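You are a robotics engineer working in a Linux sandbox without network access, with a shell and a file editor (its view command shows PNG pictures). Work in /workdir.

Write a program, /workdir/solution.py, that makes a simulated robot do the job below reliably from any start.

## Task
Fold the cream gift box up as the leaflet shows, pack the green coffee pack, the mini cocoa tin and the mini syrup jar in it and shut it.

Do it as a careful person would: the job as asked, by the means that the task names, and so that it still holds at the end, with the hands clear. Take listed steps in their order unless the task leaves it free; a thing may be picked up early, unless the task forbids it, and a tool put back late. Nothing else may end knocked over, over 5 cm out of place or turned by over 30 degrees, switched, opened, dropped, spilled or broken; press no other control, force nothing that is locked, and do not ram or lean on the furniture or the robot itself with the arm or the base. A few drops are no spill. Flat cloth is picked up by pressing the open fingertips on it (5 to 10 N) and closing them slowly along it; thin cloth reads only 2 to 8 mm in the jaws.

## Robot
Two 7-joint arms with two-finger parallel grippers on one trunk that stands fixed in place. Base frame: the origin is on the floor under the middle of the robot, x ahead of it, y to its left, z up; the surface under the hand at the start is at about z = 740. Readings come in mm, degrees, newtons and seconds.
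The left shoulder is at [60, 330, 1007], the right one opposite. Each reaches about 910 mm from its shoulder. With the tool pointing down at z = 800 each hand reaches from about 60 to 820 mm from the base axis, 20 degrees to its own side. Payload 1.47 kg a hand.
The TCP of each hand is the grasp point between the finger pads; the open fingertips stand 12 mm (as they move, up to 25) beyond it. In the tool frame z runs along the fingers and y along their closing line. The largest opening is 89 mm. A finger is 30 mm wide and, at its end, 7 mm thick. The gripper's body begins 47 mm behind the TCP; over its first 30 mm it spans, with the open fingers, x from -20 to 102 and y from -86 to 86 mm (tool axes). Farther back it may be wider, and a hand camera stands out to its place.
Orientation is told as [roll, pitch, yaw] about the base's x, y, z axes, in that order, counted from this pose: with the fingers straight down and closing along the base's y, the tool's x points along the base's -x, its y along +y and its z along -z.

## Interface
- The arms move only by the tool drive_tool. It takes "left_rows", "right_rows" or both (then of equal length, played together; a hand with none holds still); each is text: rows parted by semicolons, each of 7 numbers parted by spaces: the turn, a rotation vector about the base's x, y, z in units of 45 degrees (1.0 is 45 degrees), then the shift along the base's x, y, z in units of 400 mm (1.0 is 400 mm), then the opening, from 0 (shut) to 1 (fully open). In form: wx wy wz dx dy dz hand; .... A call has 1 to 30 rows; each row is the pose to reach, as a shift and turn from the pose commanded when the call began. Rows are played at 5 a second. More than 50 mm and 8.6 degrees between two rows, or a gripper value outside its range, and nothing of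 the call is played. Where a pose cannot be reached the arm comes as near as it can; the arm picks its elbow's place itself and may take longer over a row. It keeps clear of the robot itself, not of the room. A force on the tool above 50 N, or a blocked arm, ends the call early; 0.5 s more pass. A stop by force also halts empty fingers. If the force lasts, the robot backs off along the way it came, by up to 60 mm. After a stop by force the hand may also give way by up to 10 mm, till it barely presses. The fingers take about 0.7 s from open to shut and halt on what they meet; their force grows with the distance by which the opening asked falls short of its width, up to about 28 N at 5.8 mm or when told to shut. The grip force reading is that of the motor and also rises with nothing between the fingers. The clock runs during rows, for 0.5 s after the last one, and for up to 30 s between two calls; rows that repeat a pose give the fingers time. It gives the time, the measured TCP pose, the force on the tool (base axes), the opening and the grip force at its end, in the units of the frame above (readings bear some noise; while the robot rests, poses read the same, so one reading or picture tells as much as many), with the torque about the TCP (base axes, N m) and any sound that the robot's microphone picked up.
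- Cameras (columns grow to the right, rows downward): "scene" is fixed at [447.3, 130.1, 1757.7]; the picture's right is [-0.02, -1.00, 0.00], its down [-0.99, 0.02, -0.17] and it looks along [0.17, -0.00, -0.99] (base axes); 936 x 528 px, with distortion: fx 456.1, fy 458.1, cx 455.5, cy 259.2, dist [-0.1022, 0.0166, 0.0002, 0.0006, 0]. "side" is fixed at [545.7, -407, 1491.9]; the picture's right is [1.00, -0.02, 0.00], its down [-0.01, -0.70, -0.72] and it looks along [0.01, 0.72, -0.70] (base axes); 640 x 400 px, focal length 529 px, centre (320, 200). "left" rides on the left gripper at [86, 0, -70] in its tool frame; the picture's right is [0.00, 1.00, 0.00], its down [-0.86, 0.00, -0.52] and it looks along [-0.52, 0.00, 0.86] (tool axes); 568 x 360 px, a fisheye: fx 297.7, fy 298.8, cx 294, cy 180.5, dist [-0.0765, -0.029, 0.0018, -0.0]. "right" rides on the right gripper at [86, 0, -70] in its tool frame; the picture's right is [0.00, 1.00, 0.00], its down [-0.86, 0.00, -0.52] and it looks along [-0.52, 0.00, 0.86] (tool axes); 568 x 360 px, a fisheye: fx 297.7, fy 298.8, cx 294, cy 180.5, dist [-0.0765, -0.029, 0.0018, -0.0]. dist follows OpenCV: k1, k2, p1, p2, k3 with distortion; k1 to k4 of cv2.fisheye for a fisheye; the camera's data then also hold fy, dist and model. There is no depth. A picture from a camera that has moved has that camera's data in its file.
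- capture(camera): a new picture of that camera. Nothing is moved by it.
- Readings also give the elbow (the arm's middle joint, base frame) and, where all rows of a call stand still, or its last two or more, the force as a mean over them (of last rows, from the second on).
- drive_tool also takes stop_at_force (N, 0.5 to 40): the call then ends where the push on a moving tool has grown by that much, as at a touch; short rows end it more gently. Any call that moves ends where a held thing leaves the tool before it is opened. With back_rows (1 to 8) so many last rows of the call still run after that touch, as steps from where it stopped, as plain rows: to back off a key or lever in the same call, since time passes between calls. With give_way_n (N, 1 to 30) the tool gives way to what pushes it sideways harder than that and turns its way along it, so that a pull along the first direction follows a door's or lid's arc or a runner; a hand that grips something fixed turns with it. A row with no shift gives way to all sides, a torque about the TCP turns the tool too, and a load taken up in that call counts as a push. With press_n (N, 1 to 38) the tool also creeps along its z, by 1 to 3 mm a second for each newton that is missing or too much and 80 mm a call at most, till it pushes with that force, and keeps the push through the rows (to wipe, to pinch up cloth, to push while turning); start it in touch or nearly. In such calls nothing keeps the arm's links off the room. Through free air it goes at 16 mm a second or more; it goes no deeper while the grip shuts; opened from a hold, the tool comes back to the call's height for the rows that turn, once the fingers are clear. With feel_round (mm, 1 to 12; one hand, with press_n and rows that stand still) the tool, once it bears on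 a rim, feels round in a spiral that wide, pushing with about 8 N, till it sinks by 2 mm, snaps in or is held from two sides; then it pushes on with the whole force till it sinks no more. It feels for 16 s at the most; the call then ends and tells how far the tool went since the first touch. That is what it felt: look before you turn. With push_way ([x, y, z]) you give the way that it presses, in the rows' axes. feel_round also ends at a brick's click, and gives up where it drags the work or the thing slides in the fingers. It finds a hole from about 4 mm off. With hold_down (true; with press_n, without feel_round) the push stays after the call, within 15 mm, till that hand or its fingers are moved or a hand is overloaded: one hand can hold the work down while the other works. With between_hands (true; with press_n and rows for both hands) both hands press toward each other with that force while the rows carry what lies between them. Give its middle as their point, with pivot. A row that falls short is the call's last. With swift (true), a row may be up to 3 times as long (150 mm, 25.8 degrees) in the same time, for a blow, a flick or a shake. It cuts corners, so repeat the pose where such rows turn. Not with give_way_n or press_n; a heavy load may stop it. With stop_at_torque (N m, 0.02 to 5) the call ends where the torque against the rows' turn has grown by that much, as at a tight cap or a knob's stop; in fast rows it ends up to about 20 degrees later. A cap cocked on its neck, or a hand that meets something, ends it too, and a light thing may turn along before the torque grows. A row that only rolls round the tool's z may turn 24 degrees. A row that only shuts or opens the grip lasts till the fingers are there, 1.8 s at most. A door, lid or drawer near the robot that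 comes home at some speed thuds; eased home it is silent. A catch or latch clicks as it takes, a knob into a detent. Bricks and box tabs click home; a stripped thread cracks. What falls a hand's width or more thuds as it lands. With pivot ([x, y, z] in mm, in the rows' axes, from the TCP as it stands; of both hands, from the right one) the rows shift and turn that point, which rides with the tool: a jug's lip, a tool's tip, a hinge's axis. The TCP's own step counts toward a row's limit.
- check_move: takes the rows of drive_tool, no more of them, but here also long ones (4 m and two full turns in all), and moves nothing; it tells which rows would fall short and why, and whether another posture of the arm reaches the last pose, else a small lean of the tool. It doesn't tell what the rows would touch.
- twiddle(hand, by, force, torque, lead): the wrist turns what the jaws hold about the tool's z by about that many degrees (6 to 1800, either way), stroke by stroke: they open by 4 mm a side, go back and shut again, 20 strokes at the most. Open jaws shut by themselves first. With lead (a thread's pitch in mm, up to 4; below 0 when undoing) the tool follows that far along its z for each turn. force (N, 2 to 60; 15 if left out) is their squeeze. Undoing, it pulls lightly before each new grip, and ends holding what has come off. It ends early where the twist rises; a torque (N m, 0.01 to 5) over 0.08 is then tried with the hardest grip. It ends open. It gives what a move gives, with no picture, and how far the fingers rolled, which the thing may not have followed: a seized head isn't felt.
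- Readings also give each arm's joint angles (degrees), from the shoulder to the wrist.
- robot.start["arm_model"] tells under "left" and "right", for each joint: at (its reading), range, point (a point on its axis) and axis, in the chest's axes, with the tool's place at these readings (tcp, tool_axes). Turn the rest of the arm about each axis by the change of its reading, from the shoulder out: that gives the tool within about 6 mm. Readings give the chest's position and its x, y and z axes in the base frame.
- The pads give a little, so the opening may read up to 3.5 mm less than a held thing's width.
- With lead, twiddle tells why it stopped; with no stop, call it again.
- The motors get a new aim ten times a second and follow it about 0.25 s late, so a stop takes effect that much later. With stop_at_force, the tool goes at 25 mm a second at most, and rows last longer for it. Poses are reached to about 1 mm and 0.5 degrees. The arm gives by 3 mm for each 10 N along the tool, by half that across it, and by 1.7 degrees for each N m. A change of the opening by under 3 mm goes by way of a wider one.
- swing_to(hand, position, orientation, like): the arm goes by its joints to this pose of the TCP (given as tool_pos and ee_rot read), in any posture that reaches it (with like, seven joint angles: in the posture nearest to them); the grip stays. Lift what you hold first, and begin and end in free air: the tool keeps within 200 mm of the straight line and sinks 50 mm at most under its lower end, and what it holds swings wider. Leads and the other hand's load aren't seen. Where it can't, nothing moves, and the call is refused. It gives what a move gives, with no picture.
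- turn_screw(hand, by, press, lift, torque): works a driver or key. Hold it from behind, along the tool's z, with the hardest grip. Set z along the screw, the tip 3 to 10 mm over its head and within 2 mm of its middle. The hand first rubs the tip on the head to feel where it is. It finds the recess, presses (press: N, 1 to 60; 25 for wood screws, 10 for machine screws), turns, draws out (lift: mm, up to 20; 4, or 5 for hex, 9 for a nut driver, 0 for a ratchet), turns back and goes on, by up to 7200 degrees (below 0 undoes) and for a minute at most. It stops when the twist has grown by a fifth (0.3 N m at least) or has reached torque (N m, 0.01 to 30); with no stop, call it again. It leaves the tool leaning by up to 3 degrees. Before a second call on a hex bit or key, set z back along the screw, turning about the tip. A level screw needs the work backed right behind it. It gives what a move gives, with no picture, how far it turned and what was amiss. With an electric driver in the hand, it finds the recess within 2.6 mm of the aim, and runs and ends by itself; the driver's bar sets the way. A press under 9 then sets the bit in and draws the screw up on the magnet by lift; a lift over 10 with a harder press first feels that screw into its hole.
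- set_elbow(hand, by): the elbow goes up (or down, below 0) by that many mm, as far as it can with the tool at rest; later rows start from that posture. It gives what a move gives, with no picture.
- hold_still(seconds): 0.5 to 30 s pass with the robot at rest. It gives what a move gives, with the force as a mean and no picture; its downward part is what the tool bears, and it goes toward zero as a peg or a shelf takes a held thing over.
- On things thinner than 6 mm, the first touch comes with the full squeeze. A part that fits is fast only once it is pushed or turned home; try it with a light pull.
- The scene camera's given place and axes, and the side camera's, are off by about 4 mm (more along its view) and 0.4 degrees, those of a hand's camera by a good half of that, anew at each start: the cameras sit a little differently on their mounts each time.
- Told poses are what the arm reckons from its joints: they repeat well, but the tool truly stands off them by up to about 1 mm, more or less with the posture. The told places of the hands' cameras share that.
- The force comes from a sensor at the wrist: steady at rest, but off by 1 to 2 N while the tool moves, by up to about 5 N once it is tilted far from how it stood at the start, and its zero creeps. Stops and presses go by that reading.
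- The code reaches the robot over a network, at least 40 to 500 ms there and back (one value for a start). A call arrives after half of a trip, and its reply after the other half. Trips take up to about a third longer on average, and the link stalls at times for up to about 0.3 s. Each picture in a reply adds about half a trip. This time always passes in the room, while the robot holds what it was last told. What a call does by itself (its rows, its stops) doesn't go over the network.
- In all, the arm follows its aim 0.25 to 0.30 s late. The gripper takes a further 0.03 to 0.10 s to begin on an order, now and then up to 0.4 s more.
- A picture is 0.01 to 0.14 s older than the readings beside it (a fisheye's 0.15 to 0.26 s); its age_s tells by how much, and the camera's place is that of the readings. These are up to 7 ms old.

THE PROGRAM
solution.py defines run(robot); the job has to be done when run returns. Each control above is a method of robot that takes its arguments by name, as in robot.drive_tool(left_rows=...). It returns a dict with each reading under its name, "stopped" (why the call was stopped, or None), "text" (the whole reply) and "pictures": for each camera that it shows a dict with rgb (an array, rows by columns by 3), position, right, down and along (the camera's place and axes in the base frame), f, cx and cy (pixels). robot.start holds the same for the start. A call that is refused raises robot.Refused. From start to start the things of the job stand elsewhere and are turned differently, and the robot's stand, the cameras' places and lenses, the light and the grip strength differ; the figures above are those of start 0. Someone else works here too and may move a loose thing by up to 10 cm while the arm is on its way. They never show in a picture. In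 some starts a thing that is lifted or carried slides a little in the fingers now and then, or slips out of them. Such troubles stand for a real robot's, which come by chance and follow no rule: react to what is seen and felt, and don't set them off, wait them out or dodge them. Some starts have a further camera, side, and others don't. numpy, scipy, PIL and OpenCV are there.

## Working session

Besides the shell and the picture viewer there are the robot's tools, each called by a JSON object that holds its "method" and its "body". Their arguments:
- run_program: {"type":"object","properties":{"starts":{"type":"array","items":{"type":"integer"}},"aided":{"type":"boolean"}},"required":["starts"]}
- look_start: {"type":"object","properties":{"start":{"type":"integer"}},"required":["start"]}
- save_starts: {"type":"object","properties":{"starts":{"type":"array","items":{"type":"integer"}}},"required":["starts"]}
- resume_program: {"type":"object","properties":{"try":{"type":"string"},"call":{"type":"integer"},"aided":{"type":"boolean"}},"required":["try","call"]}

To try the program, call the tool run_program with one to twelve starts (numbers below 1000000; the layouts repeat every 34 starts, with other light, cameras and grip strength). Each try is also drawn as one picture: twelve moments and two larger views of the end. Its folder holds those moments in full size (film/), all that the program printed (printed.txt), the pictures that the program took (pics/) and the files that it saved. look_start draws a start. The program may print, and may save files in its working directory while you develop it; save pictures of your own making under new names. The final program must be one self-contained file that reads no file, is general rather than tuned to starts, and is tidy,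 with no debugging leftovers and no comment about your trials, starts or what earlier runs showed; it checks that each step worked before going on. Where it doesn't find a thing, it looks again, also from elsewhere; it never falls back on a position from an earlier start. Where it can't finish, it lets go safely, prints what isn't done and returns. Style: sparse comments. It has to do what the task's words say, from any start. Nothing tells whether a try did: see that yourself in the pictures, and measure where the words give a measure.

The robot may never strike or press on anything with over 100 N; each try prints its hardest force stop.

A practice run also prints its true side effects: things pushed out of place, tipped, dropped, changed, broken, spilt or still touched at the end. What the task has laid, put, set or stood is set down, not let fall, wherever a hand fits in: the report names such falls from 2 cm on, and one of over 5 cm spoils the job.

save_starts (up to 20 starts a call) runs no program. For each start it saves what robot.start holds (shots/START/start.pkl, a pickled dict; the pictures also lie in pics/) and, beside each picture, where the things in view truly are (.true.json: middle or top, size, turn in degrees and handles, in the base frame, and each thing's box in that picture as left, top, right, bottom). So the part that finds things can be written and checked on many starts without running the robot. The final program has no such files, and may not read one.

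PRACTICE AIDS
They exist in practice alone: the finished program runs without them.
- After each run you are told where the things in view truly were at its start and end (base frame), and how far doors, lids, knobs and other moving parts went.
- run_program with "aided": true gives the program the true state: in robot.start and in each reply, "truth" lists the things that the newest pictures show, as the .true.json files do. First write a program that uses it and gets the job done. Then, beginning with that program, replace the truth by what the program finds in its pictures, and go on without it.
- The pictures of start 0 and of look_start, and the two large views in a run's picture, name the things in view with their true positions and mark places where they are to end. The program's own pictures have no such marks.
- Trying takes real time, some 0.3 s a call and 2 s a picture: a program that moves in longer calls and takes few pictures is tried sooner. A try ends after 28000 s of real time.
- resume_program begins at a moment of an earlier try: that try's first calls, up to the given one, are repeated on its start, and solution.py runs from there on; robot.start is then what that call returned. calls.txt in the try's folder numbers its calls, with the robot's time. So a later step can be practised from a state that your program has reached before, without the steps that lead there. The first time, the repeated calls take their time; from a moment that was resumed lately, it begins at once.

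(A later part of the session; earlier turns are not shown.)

```bash
cd /workdir; ls; ls dev; wc -l dev/*.py
```

```text
__pycache__
dev
dev_ctx4
last.sh
lg.sh
mk.sh
pics
rs.sh
runs
shots
solution.py
start0
tmp
closing.py
core.py
eyes.py
folding.py
main.py
opening.py
packing.py
shim.py
site.py
  107 dev/closing.py
  477 dev/core.py
  245 dev/eyes.py
  201 dev/folding.py
   58 dev/main.py
  289 dev/opening.py
  104 dev/packing.py
   86 dev/shim.py
  160 dev/site.py
 1727 total
```

```bash
cd /workdir; cat dev/core.py
```

```text
import functools
import heapq
import itertools
import re

import cv2
import numpy as np
from scipy import ndimage, optimize
from scipy.spatial.transform import Rotation

X, Y, Z = np.eye(3)
DOWN = np.diag([-1., 1., -1.])
HANDS = ('left', 'right')
SIDE = {'left': 1, 'right': -1}
HAND = {1: 'left', -1: 'right'}
OTHER = {'left': 'right', 'right': 'left'}
TABLE = 740.
SPAN = 88.7
AMPLE = 24.
CARRY, HOVER = 68., 100.
MAST = np.array([-105., 0.])


class Trouble(Exception):
    pass


def unit(v):
    v = np.asarray(v, float)
    return v / np.linalg.norm(v)


def rot(axis, deg):
    return Rotation.from_rotvec(unit(axis) * np.radians(deg)).as_matrix()


def rotvec(R):
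    return Rotation.from_matrix(R).as_rotvec()


def wrap(deg):
    return (deg + 180) % 360 - 180


def sin(deg):
    return np.sin(np.radians(deg))


def cos(deg):
    return np.cos(np.radians(deg))


def tool(fingers, camera):
    """Tool orientation from the way the fingers point and the side the camera is on."""
    z = unit(fingers)
    x = unit(camera - z * (camera @ z))
    return np.stack([x, np.cross(z, x), z], 1)


def tip(gap, x=0., y=0.):
    """A point level with the fingertips, in the tool frame."""
    return np.array([x, y, np.interp(gap / SPAN, [0, .25, .5, .75, 1], [23.7, 24.6, 23.3, 19, 11.7])])


class Frame:
    def __init__(self, o, R):
        self.o, self.R = np.asarray(o, float), R

    @staticmethod
    def flat(x, y, yaw):
        return Frame([x, y, TABLE], rot(Z, yaw))

    @property
    def yaw(self):
        return np.degrees(np.arctan2(self.R[1, 0], self.R[0, 0]))

    def out(self, p):
        return self.o + np.asarray(p, float) @ self.R.T

    def into(self, p):
        return (np.asarray(p, float) - self.o) @ self.R

    def sub(self, p, R=np.eye(3)):
        return Frame(self.out(p), self.R @ R)

    def at(self, p, R, gap, point=None):
        """The pose (TCP, orientation, gap) that puts a point of the tool, by default its tip, at p."""
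        R = self.R @ R
        return self.out(p) - R @ (tip(gap) if point is None else point), R, gap


WORLD = Frame(np.zeros(3), np.eye(3))


def shifted(pose, by, gap=None):
    return pose[0] + by, pose[1], pose[2] if gap is None else gap


def backed(pose, mm, gap=None):
    return shifted(pose, -mm * pose[1][:, 2], gap)


def raised(pose, height):
    return shifted(pose, Z * max(0, TABLE + height - pose[0][2]))


def turned(pose, point, axis, deg):
    R = rot(axis, deg)
    return point + R @ (pose[0] - point), R @ pose[1], pose[2]


def between(a, b, k):
    turn = Rotation.from_rotvec(rotvec(b[1] @ a[1].T) * k).as_matrix()
    return a[0] + (b[0] - a[0]) * k, turn @ a[1], a[2] + (b[2] - a[2]) * k


def rows_needed(a, b, step, turn):
    return int(max(np.linalg.norm(b[0] - a[0]) / step, np.degrees(np.linalg.norm(rotvec(b[1] @ a[1].T))) / turn,
                   abs(b[2] - a[2]) / max(step, 4), 1e-3) - 1e-6) + 1


def dense(path, step, turn):
    out = []
    for a, b in zip(path, path[1:]):
        n = rows_needed(a, b, step, turn)
        out += [between(a, b, (k + 1) / n) for k in range(n)]
    return out


class Arm:
    RADII = np.array([56, 56, 58, 56, 52, 54, 50, 30, 46, 56, 54, 50, 50, 28, 24, 24, 24.])
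    LINKS = 11
    HAND = np.array([[0, 0, -150], [-5, 0, -90], [86, 0, -70], [0, 40, -50], [0, -40, -50], [0, 0, 2.]])

    def __init__(self, model, chest, side):
        self.side = side
        self.axes = np.array([unit(a) for a in model['axis']])
        self.points = np.array(model['point']) + chest
        self.zero = np.array(model['at'])
        self.tcp = np.array(model['tcp']) + chest
        self.R = Rotation.from_matrix(np.array(model['tool_axes']).T).as_matrix()
        self.low, self.high = np.array(model['range']).T
        self.K = np.array([np.cross(np.eye(3), a) for a in self.axes])
        self.KK = self.K @ self.K

    def fk(self, q):
        d = (q - self.zero)[:, None, None]
        R, t, P, A = np.eye(3), np.zeros(3), [], []
        for a, p, Q in zip(self.axes, self.points, np.eye(3) + sin(d) * self.K + (1 - cos(d)) * self.KK):
            P.append(R @ p + t)
            A.append(R @ a)
            R = R @ Q
            t = P[-1] - R @ p
        return R @ self.tcp + t, R @ self.R, np.array(P), np.array(A)

    def ik(self, q, p, R, tries=12):
        """Least joint motion from q, as the rows are played. Gives the joints, the miss and the free direction."""
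        for _ in range(tries):
            t, Q, P, A = self.fk(q)
            D = R @ Q.T
            e = np.r_[(p - t) / 300, D[2, 1] - D[1, 2], D[0, 2] - D[2, 0], D[1, 0] - D[0, 1]] * [1, 1, 1, .5, .5, .5]
            J = np.vstack([np.cross(A, t - P).T / 300, A.T])
            if np.abs(e).max() < 2e-3:
                break
            d = J.T @ np.linalg.solve(J @ J.T + 1e-4 * np.eye(6), e)
            q = q + np.degrees(d * min(1, .3 / np.abs(d).max()))
        return q, np.abs(e).max() * 300, J

    def postures(self, p, R):
        """Postures that reach a pose: elbow up, then swung round to either side."""
        sign = np.sign(self.axes[0, 2])
        w = p - R[:, 2] * 247 - self.points[0]
        q = np.array([sign * np.degrees(np.arctan2(w[1], w[0])), 20, 0, 100, 0, 60, 0])
        for pose in dense([(*self.fk(q)[:2], 0), (p, R, 0)], 60, 20):
            q, miss, J = self.ik(q, *pose[:2])
        found = [q]
        for way in (1, -1):
            q, last = found[0], way * np.array([1., 0, -1, 0, 0, 0, 0])
            for k in range(10):
                free = np.linalg.svd(self.ik(q, p, R)[2])[2][-1]
                last = free * np.sign(free @ last)
                q = self.ik(q + 14 * last, p, R)[0]
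                found += [q] * (k % 2)
        return [wrap(q) for q in found] if miss < 2 else []

    def spheres(self, q):
        """The links as spheres; the housings of elbow and wrist stand out to the arm's own side."""
        t, R, P, A = self.fk(q)
        upper, fore = P[3] - P[1], A[4] * ((P[3] - P[5]) @ A[4])
        elbow, wrist = self.side * A[3], self.side * A[5]
        return np.array([P[1] + .35 * upper + 20 * elbow, P[1] + .7 * upper, P[3], P[3] + 68 * elbow,
                         P[5] + fore + 50 * elbow, P[5] + .75 * fore + 10 * elbow, P[5] + .48 * fore,
                         P[5] + .22 * fore + 70 * wrist, P[5] + 58 * wrist, P[5], t - 235 * R[:, 2],
                         *(t + self.HAND @ R.T)])


class Plan:
    """A way to the start of a path: rows out, perhaps a swing of the joints, and rows back."""

    def __init__(self, least, cost, path, first, out, swing=None, back=()):
        self.least, self.path, self.first = least, path, first
        self.score = min(least, 40) - cost - .3 * max(abs(first[2]) - 45, 0)
        self.out, self.swing, self.back, self.number = out, swing, back, 0


class Rig:
    def __init__(self, robot):
        self.robot, self.reply = robot, robot.start
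        chest = np.array(robot.start['chest position'])
        self.arm = {h: Arm(robot.start['arm_model'][h], chest, SIDE[h]) for h in HANDS}
        self.cmd = {h: (*self.pose(h), min(self.gap(h), SPAN)) for h in HANDS}
        self.wall, self.leaflet, self.solids, self.others = np.inf, None, [], None
        self.held = {}

    def pose(self, h):
        R = Rotation.from_euler('xyz', self.reply[h + '_ee_rot'], degrees=True).as_matrix() @ DOWN
        return np.array(self.reply[h + '_tool_pos'], float), R

    def point(self, h, point):
        p, R = self.pose(h)
        return p + R @ point

    def gap(self, h):
        return self.reply[h + '_finger_gap']

    def force(self, h):
        return np.array(self.reply[h + '_force'], float)

    def joints(self, h):
        return np.array(self.reply[h + '_joint angles'], float)

    def play(self, paths, step=45., turn=8., touch=None):
        """Moves one hand, or both in step, through lists of poses. A push that grows by touch (N) is an error."""
        paths = {h: [self.cmd[h]] + list(path) for h, path in paths.items()}
        rows = {h: [] for h in paths}
        for i in range(max(map(len, paths.values())) - 1):
            legs = {h: (p[min(i, len(p) - 1)], p[min(i + 1, len(p) - 1)]) for h, p in paths.items()}
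            n = max(rows_needed(*leg, step, turn) for leg in legs.values())
            for h, leg in legs.items():
                rows[h] += [between(*leg, (k + 1) / n) for k in range(n)]
        if not rows[h]:
            return
        for i in range(0, len(rows[h]), 30):
            part = {h: r[i:i + 30] for h, r in rows.items()}
            for h, r in part.items():
                self.guard(h, r)
            self.reply = self.robot.drive_tool(**{h + '_rows': self.text(h, r) for h, r in part.items()},
                                               **({'stop_at_force': touch} if touch else {}))
            stopped = self.reply['stopped']
            short = any(np.linalg.norm(self.pose(h)[0] - r[-1][0]) > 20 + np.linalg.norm(self.force(h)) for h, r in part.items())
            for h, r in part.items():
                self.cmd[h] = (*self.pose(h), r[-1][2]) if stopped or short else r[-1]
            for hand, (what, least) in list(self.held.items()):
                if self.gap(hand) < least:
                    del self.held[hand]
                    raise Trouble('the %s slipped out of the fingers' % what)
            if stopped and 'left the tool' in stopped:
                # Card that gives way in the jaws reads like a lost load.
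                done = i + int((re.findall(r'row (\d+)', stopped) or [len(part[h])])[0])
                return self.play({h: r[max(done - 2, 0):] for h, r in rows.items()}, step, turn, touch)
            if stopped or short:
                raise Trouble('a move was stopped: ' + (stopped or 'the hand fell short'))

    def guard(self, h, rows):
        q, arm = self.joints(h), self.arm[h]
        limit = max(self.wall, (arm.spheres(q)[:, 1] + arm.RADII).max()) + 6
        for pose in rows:
            q = arm.ik(q, *pose[:2])[0]
            if (arm.spheres(q)[:, 1] + arm.RADII).max() > limit:
                raise Trouble('the %s arm would meet the wall' % h)

    def text(self, h, rows):
        p0, R0, _ = self.cmd[h]
        return ';'.join(' '.join('%.5f' % v for v in (*np.degrees(rotvec(R @ R0.T)) / 45, *(p - p0) / 400,
                                                      np.clip(gap / SPAN, 0, 1))) for p, R, gap in rows)

    def perform(self, h, *legs):
        """Enters and plays legs (hand, poses, step, action afterwards) in which the other hand has a part too."""
        self.enter(h, [pose for leg in legs if leg[0] == h for pose in leg[1]])
        for hand, poses, step, *after in legs:
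            self.go(hand, *poses, step=step, turn=6)
            for action in after:
                action()

    def go(self, h, *path, **options):
        return self.play({h: path}, **options)

    def move(self, h, by, **options):
        return self.go(h, shifted(self.cmd[h], by), **options)

    def grip(self, h, gap):
        self.cmd[h] = shifted(self.cmd[h], 0, gap)
        self.go(h, self.cmd[h])
        return self.gap(h)

    def take(self, h, what, least, most):
        """Shuts the fingers on something whose thickness lies between these bounds."""
        gap = self.grip(h, 0)
        note(self, 'take ' + what, h)
        self.held[h] = what, min(gap, least)
        if not least < gap < most:
            raise Trouble('the %s is not in the fingers: they read %.1f mm' % (what, gap))

    def holder(self, what):
        return next((h for h, held in self.held.items() if held[0] == what), None)

    def release(self, h, gap, far):
        self.held.pop(h, None)
        self.grip(h, gap)
        self.go(h, backed(self.cmd[h], far), step=25)

    def bear(self, h, force, rest=0.):
        """Gives way, or pushes on, until the hand bears down with this force and has no sideways load."""
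        for _ in range(9):
            f = self.force(h) - rest
            if abs(f[2] - force) < 3.5 and np.hypot(*f[:2]) < 2.5:
                break
            self.move(h, np.clip([f[0] / 2.2, f[1] / 2.2, (f[2] - force) / 2.6], -5, 5), step=2.5)

    def feel(self, h, way, force, far, step):
        """Steps along a direction until the push, read at rest, has grown by force."""
        rest = self.force(h)
        for _ in range(int(far / step) + 1):
            self.move(h, way * step)
            push = (rest - self.force(h)) @ way
            if push >= force:
                return push
        return None

    def press(self, h, force):
        """Bears down on what lies just under the hand."""
        rest = self.force(h)
        if self.feel(h, -Z, 3, 12, 2.) is None:
            raise Trouble('nothing to press on')
        self.bear(h, force, rest)

    def from_leaflet(self, points):
        x, y, z = np.moveaxis(self.leaflet.into(points), -1, 0)
        return np.maximum.reduce([.48 * z - .88 * x, z - 270, np.abs(y) - 215])

    def room(self, h, q, transit=False, alone=False):
        """The least clearance (mm) of a posture from joint limits, the room and the other arm; in transit, the work too."""
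        arm = self.arm[h]
        c, r, n = arm.spheres(q), arm.RADII, arm.LINKS
        gaps = [3 * np.minimum(q - arm.low, arm.high - q), self.wall - c[:, 1] - r, c[:n, 2] - r[:n] - TABLE,
                np.linalg.norm(c[:, :2] - MAST, axis=1) - r - 35]
        if not alone:
            gaps.append(np.linalg.norm(c[:, None] - self.others[:, None], axis=3) - r[:, None] - r - 20)
            gaps[-1][:, n:, n:] += 35 if transit else 60
        if self.leaflet:
            gaps.append(self.from_leaflet(c) - r)
        if transit:
            gaps.append(c[:, 2] - r - TABLE - 25)
            for frame, low, high in self.solids:
                p = frame.into(c)
                gaps.append(np.linalg.norm(p - np.clip(p, low, high), axis=1) - r + 10)
        return min(g.min() for g in gaps)

    def rehearse(self, h, q, path, transit=False, floor=-499, alone=False):
        """The least clearance along a path of poses played from a posture, and the posture at its end."""
        least = np.inf
        for pose in dense(path, 45, 15):
            q, miss, _ = self.arm[h].ik(q, *pose[:2])
            # Near a singular shoulder or wrist there is no telling which way the arm turns.
            regular = 3 * np.hypot(q[[1, 5]], (np.abs(q[[2, 4]]) - 90) / 2).min() - 30
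            least = min(least, max(regular, 2), self.room(h, q, transit, alone) if miss < 2 else -500)
            if least < floor:
                break
        return least, q

    def high(self, h, pose):
        """A pose of the same orientation above everything on the table, on the hand's own side."""
        wrist = pose[0] - 200 * pose[1][:, 2]
        wrist[0] = np.clip(wrist[0], 280, 430)
        wrist[1] = np.clip(wrist[1], 170, min(330, self.wall - 190)) if h == 'left' else np.clip(wrist[1], -380, -170)
        p = wrist + 200 * pose[1][:, 2]
        p[2] = max(p[2], TABLE + 260)
        return p, pose[1], pose[2]

    def plan(self, h, path, later):
        """The best way to the first pose of a path, for the sake of the whole path and of later poses."""
        now, plans = self.cmd[h], []

        def best():
            return max(plans, key=lambda plan: plan.score)

        def leave(pose):
            """A hand that stands in a tight place is free to go, if that makes it no tighter."""
            least, q = self.rehearse(h, self.joints(h), [now, now, pose])
            return (max(least, 30) if least > tight - 3 else least), q

        def course(q, floor=-499):
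            least, q = self.rehearse(h, q, path, False, floor)
            return min(least, self.rehearse(h, q, [path[-1], *later], False, floor, True)[0])

        tight = self.rehearse(h, self.joints(h), [now, now])[0]
        for cost, clear in enumerate((110, 180, 260)):
            over = [raised(now, clear), raised(path[0], clear)]
            a, q = leave(over[0])
            b, q = self.rehearse(h, q, over, True)
            c, q = self.rehearse(h, q, over[1:] + path[:1])
            plans.append(Plan(min(a, b, c, course(q)), 2 * cost, path, q, over + path[:1]))
            if best().score > AMPLE:
                return best()
        exits = []
        nearer = shifted(raised(now, 150), 60 * unit((self.arm[h].points[0] - now[0]) * [1, 1, 0]))
        for way in ([raised(now, 180)], [raised(now, 270)], [raised(backed(now, 70), 220)], [raised(now, 180), self.high(h, now)],
                    [raised(now, 90), nearer, self.high(h, now)]):
            a, q = leave(way[0])
            b, q = self.rehearse(h, q, way, True)
            exits.append((min(a, b), q, way))
        for way in ([raised(path[0], 180)], [raised(path[0], 270)], [self.high(h, path[0]), raised(path[0], 180)]):
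            for end in self.arm[h].postures(*way[0][:2]):
                floor = best().score + 5
                b, first = self.rehearse(h, end, way[:1] + way, True, floor)
                if b > floor:
                    c, first = self.rehearse(h, first, way[-1:] + path[:1], False, floor)
                    b = min(b, c, course(first, floor) if c > floor else c)
                for a, q, out in exits:
                    cost = 5 + .06 * np.abs(end - q)[:6].max() + len(way) + len(out)
                    if min(a, b, 40) - cost > best().score:
                        swung = min(self.room(h, q + k * (end - q), True) for k in np.linspace(.1, .9, 9))
                        plans.append(Plan(min(a, b, swung), cost, path, first, out, (way[0], end), way[1:] + path[:1]))
        return best()

    def mind(self, h, plan=None):
        """Notes the room that an arm takes up: as it stands, or all along the path of a plan."""
        arm, postures = self.arm[h], [plan.first if plan else self.joints(h)]
        for pose in dense(plan.path if plan else [], 45, 15):
            postures.append(arm.ik(postures[-1], *pose[:2])[0])
        self.others = np.array([arm.spheres(q) for q in postures])

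    def choose(self, h, paths, beside=None, enough=AMPLE, later=()):
        """The plan for whichever path suits the arm best; the first with enough room will do."""
        self.mind(OTHER[h], beside)
        plans = []
        for number, path in enumerate(paths):
            plans.append(self.plan(h, path, later))
            plans[-1].number = number
            if plans[-1].least > enough:
                break
        return max(plans, key=lambda plan: plan.score)

    def follow(self, h, plan):
        note(self, 'plan %d least %.0f%s' % (plan.number, plan.least, ' swing' * bool(plan.swing)), h)
        if plan.least < 0:
            raise Trouble('the %s arm has no room for its next move' % h)
        self.go(h, *plan.out)
        if plan.swing:
            self.swing(h, *plan.swing)
            self.go(h, *plan.back)
        return plan

    def enter(self, h, *paths, **options):
        """Brings the hand to the first pose of one of these paths. The other one makes way if it is idle."""
        plan = self.choose(h, paths, **options)
        if plan.least < 12 and OTHER[h] not in self.held and 'beside' not in options:
            self.park(OTHER[h])
            plan = self.choose(h, paths, **options)
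        return self.follow(h, plan)

    def park(self, *hands):
        """Takes hands out of the way, as far as there is room; one may have to wait for the other."""
        for h in hands * len(hands):
            place = [330, min(300, self.wall - 190) if h == 'left' else -380, TABLE + 260]
            if np.linalg.norm(self.cmd[h][0] - place) > 50:
                plan = self.choose(h, [[WORLD.at(place, tool(-Z, camera), 40)] for camera in (-Y, X, Y)])
                if plan.least > 1:
                    self.follow(h, plan)

    def swing(self, h, pose, q):
        angles = Rotation.from_matrix(pose[1] @ DOWN.T).as_euler('xyz', degrees=True)
        self.reply = self.robot.swing_to(hand=h, position=pose[0].tolist(), orientation=angles.tolist(), like=q.tolist())
        self.cmd[h] = (pose[0], pose[1], self.cmd[h][2])
        if self.reply['stopped']:
            self.cmd[h] = (*self.pose(h), self.cmd[h][2])
            raise Trouble('a swing was stopped: ' + self.reply['stopped'])
```

```bash
cd /workdir; cat dev/site.py dev/folding.py
```

```text
FLAT = card_shape({})
LOCKED = {'front ear': 90, 'back ear': 90, 'wall': 90, 'rim': 88, 'inner wall': 92}


class Site:
    """What is known of the table and the things on it."""

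    def __init__(self, rig):
        self.rig, self.items = rig, goods()
        self.mounts = {camera: np.zeros(6) for camera in ('scene', 'left')}
        self.box, self.faces, self.edges = None, FLAT, None
        self.angles, self.loose = {}, set()

    def look(self, camera):
        return View(self.rig.robot.capture(camera=camera)['pictures'][camera], self.mounts[camera])

    def look_from(self, point, sides, height=250):
        """A picture by the left hand of a point on the table, from the first of these sides that suits the arm."""
        paths = [[WORLD.at([*point[:2], TABLE + height] + .3 * height * side, tool(-Z, side), SPAN)] for side in sides]
        plan = self.rig.enter('left', *paths)
        return self.look('left'), plan.number

    def read_room(self, view):
        chart = Chart(view)
        front, right, left = self.edges = chart.edges()
        self.rig.wall = left
        if self.box:
            far = chart.within(front + 250, right + 10, left - 10, 330)
            self.rig.leaflet = chart.leaflet(far & ~chart.shadow(self.faces, self.box))

    def search(self, view, yaws):
        chart = Chart(view)
        front, right, left = self.edges
        near = self.box.o[:2] if self.box else np.array([front + 170, right + 240])
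        return fit([view], self.faces, chart.search(self.faces, near, yaws, chart.within(front - 30, right - 30, left, 450)))

    def survey(self):
        """Finds the table, the leaflet and the blank, and learns the cameras' errors from the blank's outline."""
        rig = self.rig
        self.read_room(View(rig.reply['pictures']['scene'], self.mounts['scene']))
        rig.wall -= 10
        rig.park('right')
        for attempt in range(4):
            for mount in self.mounts.values():
                mount[:] = 0
            scene = self.look('scene')
            self.box, share = self.search(scene, range(0, 360, 5))
            self.read_room(scene)
            rig.wall -= 10
            if share < .4:
                rig.park('left')
                continue
            self.spot_items(scene)
            sides, views = [-X, -Y, X, Y], []
            for _ in range(2):
                view, k = self.look_from(self.box.out([50, 0, 0]), sides)
                views.append(view)
                sides = [sides[k - 2], sides[k - 1], sides[k - 3]] if len(sides) == 4 else sides
            box, share = fit(views, FLAT, self.box, 24)
            box, share = fit(views + [scene], FLAT, box, 24, calibrate=True)
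            shares = [fit([view], FLAT, box, 3)[1] for view in views + [scene]]
            note(rig, 'survey %s %s %s' % (np.array(shares) * 100, self.mounts['scene'], self.mounts['left']))
            if min(shares) > .3:
                self.box = box
                self.shape({})
                self.read_room(scene)
                for view in [scene] + views:
                    self.spot_items(view)
                return
        raise Trouble('the flat box was not found')

    def spot_items(self, view):
        for item in self.items:
            if not item.packed:
                self.spot(item, view)

    def spot(self, item, view):
        """Looks for an item on the table in one picture, and notes its place if it is there."""
        high, low = Chart(view, item.size[2] - 4), Chart(view)
        near = high.spot(item, high.within(*self.edges, 520) & ~high.shadow(self.faces, self.box))
        if near is None:
            return False
        yaws = [0] if item.round else range(0, 180, 10)
        frame = low.search(item.faces, near, yaws, np.linalg.norm(low.POINTS - near, axis=2) < 25)
        frame, share = fit([view], item.faces, frame, 6)
        note(self.rig, 'spot %s %s %.0f %.2f' % (item.name, frame.o[:2], frame.yaw, share))
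        if share > .4:
            item.frame = frame
        return share > .4

    def find(self, item):
        """Finds an item on the table, looking from several places if need be."""
        if self.spot(item, self.look('scene')):
            return
        front, _, left = self.edges
        places = [item.frame.o] * bool(item.frame) + [np.array([front + x, left - 170]) for x in (100, 250, 380)]
        for place in places:
            view, _ = self.look_from(place, [-X, -Y, X])
            if self.spot(item, view) or self.spot(item, self.look('scene')):
                return
        raise Trouble('the %s was not found' % item.name)

    def shape(self, angles):
        self.angles.update(angles)
        self.faces = card_shape(self.angles, self.loose)
        self.place(self.box)

    def gauge(self, name, usual):
        """Measures the angle of a crease. Where it is hidden, it is taken to be the usual one."""
        views, angles = [self.look('scene'), self.look('left')], np.arange(0, usual + 21, 3)
        scores = np.array([met(views, [(face, not firm) for face, firm in card_shape({**self.angles, name: angle}, [name])], self.box)
                           for angle in angles])
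        best = np.where(np.abs(angles - usual) > 15, (scores - 8) / 1.3, scores).argmax()
        peak = np.maximum(scores - .7 * scores[best], 0) * (np.abs(angles - angles[best]) < 7)
        self.shape({name: peak @ angles / peak.sum() if scores[best] > 1.4 * np.median(scores) + 8 else usual})
        note(self.rig, 'gauge %s %.0f (%d/%d)' % (name, self.angles[name], scores[best], np.median(scores)))
        return self.angles[name]

    def confirm(self, name, usual, least):
        if self.gauge(name, usual) < least:
            raise Trouble('the crease of the %s is not bent enough' % name)

    def place(self, box):
        corners = np.concatenate([face for face, _ in self.faces])
        parts = corners[corners[:, 2] < 75], corners[corners[:, 2] > 75]
        self.box, self.rig.solids = box, [(box, part.min(0), part.max(0)) for part in parts if len(part)]

    def locate(self, free=()):
        """Finds the box again, and tells by how much (mm) it has moved. Free hands may be moved for a better view."""
        for attempt in range(3):
            scene = self.look('scene')
            views = [scene, self.look('left')]
            box, share = fit(views, self.faces, self.box, 8)
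            other, other_share = fit(views, self.faces, self.search(scene, self.box.yaw + np.arange(-60, 61, 5))[0], 8)
            if other_share > share + .08:
                box, share = other, other_share
            note(self.rig, 'locate %s %.1f share %.2f/%.2f' % (box.o[:2], box.yaw, share, other_share))
            if share > .3 or not free:
                break
            if 'right' in free:
                self.rig.park('right')
            if 'left' in free:
                self.look_from(self.box.o, [rot(Z, 120 * attempt + a) @ Y for a in (45, 90, 0)], 300)
        if share < .15:
            if free:
                raise Trouble('the box was lost from sight')
            return 0.
        moved = np.linalg.norm(box.o - self.box.o) + 2 * abs(wrap(box.yaw - self.box.yaw))
        self.place(box)
        return moved

    def clearance(self, points, ignored=None):
        """How far points at the table's height are from the wall, the robot, the leaflet and the items."""
        gaps = [self.rig.wall - points[..., 1], points[..., 0] - 190]
        gaps += [self.rig.from_leaflet(points)] if self.rig.leaflet else []
        gaps += [np.linalg.norm((points - item.frame.o)[..., :2], axis=-1) - item.radius
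                 for item in self.items if item.frame and not item.packed and item is not ignored]
        return np.min(gaps, 0)


def stand_off(R, normal):
    """How far the shut fingers stand out from their tip's middle along a direction."""
    return max(normal @ R @ p for x in (-1, 1) for y in (-1, 1) for p in ([15 * x, 6 * y, 0], [8 * x, 13 * y, -10]))


def hold_front(site, h):
    """Sees to it that this hand holds the front wall upright, and gives its pose."""
    rig = site.rig
    if not rig.holder('front wall'):
        bring_home(site)
    if rig.holder('front wall') != h:
        box, side = site.box, SIDE[h]
        astride = front_grip(box, 60 * side, side, 24, lean=7)
        rig.enter(h, [backed(astride, 70), astride], later=[tipped(box, astride, 32), leaned(box, astride, 58), astride])
        rig.go(h, astride, step=25, touch=15)
        rig.take(h, 'front wall', 1.2, 5)
        rig.release(OTHER[h], 24, 90)
    return rig.cmd[h]


def raise_back(site):
    """Creases the back wall's hinge by tipping the base up, then bends that wall well past upright."""
    grip = hold_front(site, 'right')
    rig, box = site.rig, site.box

    def push(angle, r, below=0):
        return box.at([HALF_DEPTH + r * cos(angle), 40, r * sin(angle) - below], rot(X, -35) @ tool(-Z, X), 0, tip(0, -15))

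    def pushes(*steps):
        return [push(*step) for step in steps]

    pin = pin_path(box, 73, 50, rot(Y, 22) @ rot(X, -28) @ tool(-Z, X))
    rig.perform('left', ('left', pin, 25, lambda: rig.press('left', 30)),
                ('right', [tipped(box, grip, a) for a in (*range(10, 91, 10), 80, 70, 60, 50, 40)], 18, lambda: note(rig, 'tipped', 'right')),
                ('left', [pin[-1], shifted(pin[-1], 6 * Z)], 8),
                ('left', [backed(pin[-1], 65), push(50, 240)], 40),
                ('right', [tipped(box, grip, a) for a in (30, 20, 10, 0)], 18),
                ('left', pushes((38, 220), (35, 208, 20), *[(a, 196, 22) for a in (40, 50, 60, 70)]), 20),
                ('right', [leaned(box, grip, 70)], 20),
                ('left', pushes((80, 196, 22), (90, 196, 30)), 20),
                ('right', [leaned(box, grip, 45)], 20),
                ('left', pushes((98, 150), (105, 115), (115, 110)), 20),
                ('left', pushes((125, 110), (135, 110), (143, 110), (148, 110)), 8, lambda: note(rig, 'pushed', 'left')),
                ('left', pushes((130, 110), (115, 110), (100, 110), (85, 110), (80, 150), (75, 196), (75, 230)), 20),
                ('right', [grip], 20))
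    site.loose.add('lid')
    site.confirm('back', 68, 52)


def ear_sweep(box, side, end, wall_angle):
    """The shut fingertips push an ear of the front (end -1) or back (end 1) wall round its hinge."""
    hinge = np.array([end * HALF_DEPTH, side * EAR_HINGE, CARD / 2])
    up = np.array([end * cos(wall_angle), 0, sin(wall_angle)])
    inward = np.array([-end * sin(wall_angle), 0, cos(wall_angle)])
    path = []
    for a in (*range(-20, 141, 20), 155):
        along, normal = cos(a) * side * Y + sin(a) * inward, cos(a) * inward - sin(a) * side * Y
        R = leaning(side, -side * Y, 45, np.interp(a, [60, 140], [0, 20]) * (end > 0))
        path.append(box.at(hinge + 20 * up + 30 * along - (stand_off(R, normal) + CARD / 2) * normal, R, 0))
    return path


def fold_side(site, side):
    """Turns both ears of one side in, then tips the base to get under the side wall and raises that."""
    h, other = HAND[side], HAND[-side]
    grip = hold_front(site, other)
    site.locate()
    rig, box = site.rig, site.box

    def at(u, v, w, lean=45, point=None):
        return box.at([u, side * v, w], leaning(side, -side * Y, lean), 0, point)

    def under(v, w, lean=45):
        return at(-22, v, w, lean, tip(0, 15))

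    rear, front = ear_sweep(box, side, 1, site.angles['back']), ear_sweep(box, side, -1, 90)
    rise = [under(HALF_WIDTH + r * cos(a), r * sin(a), lean)
            for a, r, lean in ((22, 97, 45), (34, 96, 45), (47, 96, 42), (60, 97, 36), (74, 97, 30), (88, 97, 25))]
    rig.perform(h, (h, [at(95, 175, 65), *rear], 14, lambda: note(rig, 'rear', h)),
                (h, [*rear[-2:3:-1], at(0, 160, 40), at(-75, 160, 40)], 25),
                (h, front, 14, lambda: note(rig, 'front', h)),
                (h, [*front[-2:3:-1], at(-25, 170, 45), under(220, 55), under(218, 26)], 25),
                (other, [tipped(box, grip, 16), tipped(box, grip, 32)], 18),
                (h, [under(190, 26)], 15),
                (other, [leaned(box, grip, 58)], 10),
                (h, rise, 14, lambda: note(rig, 'risen', h)),
                (h, [*rise[-2:1:-1], under(185, 70, 40), under(185, 110, 35)], 25),
                (other, [grip], 20))
    site.shape({h + ' front ear': 83, h + ' back ear': 76})
    site.confirm(h + ' wall', 36, 18)


def take_ears(site):
    """The right hand pinches both ears of its side and draws the back one down, which sets its wall upright."""
    hold_front(site, 'left')
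    rig = site.rig

    def at(u, w, gap, v=EAR_HINGE):
        return site.box.at([u, -v, w], leaning(-1, -X, 0, 9), gap)

    for attempt in range(3):
        site.locate()
        rig.enter('right', [at(7, 80, 30, 96), at(7, 26, 30), at(0, 0, 0)])
        rig.go('right', at(7, 27, 30, 96), step=20, touch=15)
        rest = rig.force('right')
        rig.go('right', at(7, 27, 10), step=4)
        rig.take('right', 'pair of ears', 1.5, 6.5)
        floor = max(7, 27 - .75 * (90 - site.angles['back']))
        for _ in range(14):
            f = site.box.R.T @ (rig.force('right') - rest)
            if rig.point('right', tip(0))[2] < TABLE + floor + 1 or f[2] > 42:
                break
            rig.move('right', site.box.R @ [-1 + f[0] / 5, np.clip(f[1] / 2, -2, 2), -5 if f[2] < 22 else -2.5], step=3)
        rig.bear('right', 5, rest)
        note(rig, 'ears', 'right')
        if site.gauge('back', 86) > 80:
            rig.release('left', 24, 90)
            site.locate()
            return site.confirm('front', 90, 80)
        rig.release('right', 30, 70)
        site.gauge('back', 68)
    raise Trouble('the back wall could not be drawn upright')


def roll_over(site, side):
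    """Stands a side wall up, rolls its inner wall over the ears and squeezes it home."""
    rig, box, h = site.rig, site.box, HAND[side]

    def heel(a, r, lean):
        return box.at([-12, side * (HALF_WIDTH + r * cos(a)), r * sin(a)], leaning(side, -X, lean, 8), 0,
                      tip(0, 0, -side * 13) - 10 * Z)

    def inner(v, w, lean, gap, u=-12):
        return box.at([u, side * v, w], leaning(side, -X, lean, 8), gap, tip(gap, 0, -side * (gap / 2 + 3)))

    def astride(gap):
        return box.at([-4, side * (EAR_HINGE - .25 * max(gap - 10, 0)), 18], leaning(side, -X, 0, 8), gap)

    rise = [heel(*k) for k in ((14, 130, 20), (18, 102, 24), (30, 98, 30), (45, 96, 34), (60, 96, 32), (75, 96, 28), (88, 96, 25))]
    over = [inner(90 - r * sin(a) + 5 * cos(a), 54 + r * cos(a), lean, gap) for a, r, lean, gap in
            ((20, 38, 20, 10), (40, 35, 15, 20), (60, 31, 10, 28), (80, 28, 5, 36), (90, 27, 0, 36))]
    rig.enter(h, rise + over + [astride(36)])
    rig.go(h, *rise, step=14)
    rig.go(h, *over, *[inner(63, w, 0, 36, -4) for w in (42, 30, 18)], step=8)
    note(rig, 'down', h)
    for gap in (28, 20, 14, 10):
        rig.go(h, astride(gap), astride(gap), step=4)
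    rig.take(h, 'side wall', 8, 11.5)
    site.shape({h + ' ' + part: angle for part, angle in LOCKED.items()})
    note(rig, 'rolled', h)


def hold_side(site, side):
    rig, h = site.rig, HAND[side]
    site.locate()
    astride = site.box.at([-12, side * EAR_HINGE, 38], leaning(side, -X, 0, 16), 28)
    rig.enter(h, [backed(astride, 50), astride])
    rig.go(h, astride, step=25, touch=15)
    rig.take(h, 'side wall', 8, 11.5)
    rig.move(h, -3 * Z)


def lock_left(site):
    take_ears(site)
    roll_over(site, 1)


def lock_right(site):
    rig = site.rig
    if rig.holder('side wall') != 'left':
        hold_side(site, 1)
    if rig.holder('pair of ears'):
        rig.release('right', 30, 90)
    roll_over(site, -1)
    for h in HANDS:
        rig.release(h, 24, 60)


def seat_walls(site):
    """Presses on the rim of each side wall, so that its tabs sit fully in their slots."""
    rig = site.rig
    site.loose.discard('front')
    site.shape({'front': 84, 'back': 85})
    for h in ('right', 'left'):
        over = site.box.at([-4, SIDE[h] * 89, 64], leaning(SIDE[h], -X, 0, 8), 0)
        rig.enter(h, [backed(over, 40), over])
        rig.go(h, over, step=25, touch=15)
        rest = rig.force(h)[2]
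        if rig.feel(h, -Z, 3, 14, 2) is None:
            raise Trouble('the %s wall is not standing' % h)
        for _ in range(8):
            if rig.force(h)[2] - rest < 26:
                rig.move(h, -2 * Z)
        height = rig.point(h, tip(0))[2] - TABLE
        note(rig, 'rim at %.1f' % height, h)
        rig.go(h, over, backed(over, 60))
        if not 50 < height < 59:
            raise Trouble('the %s wall did not seat' % h)
    rig.park('right')
```

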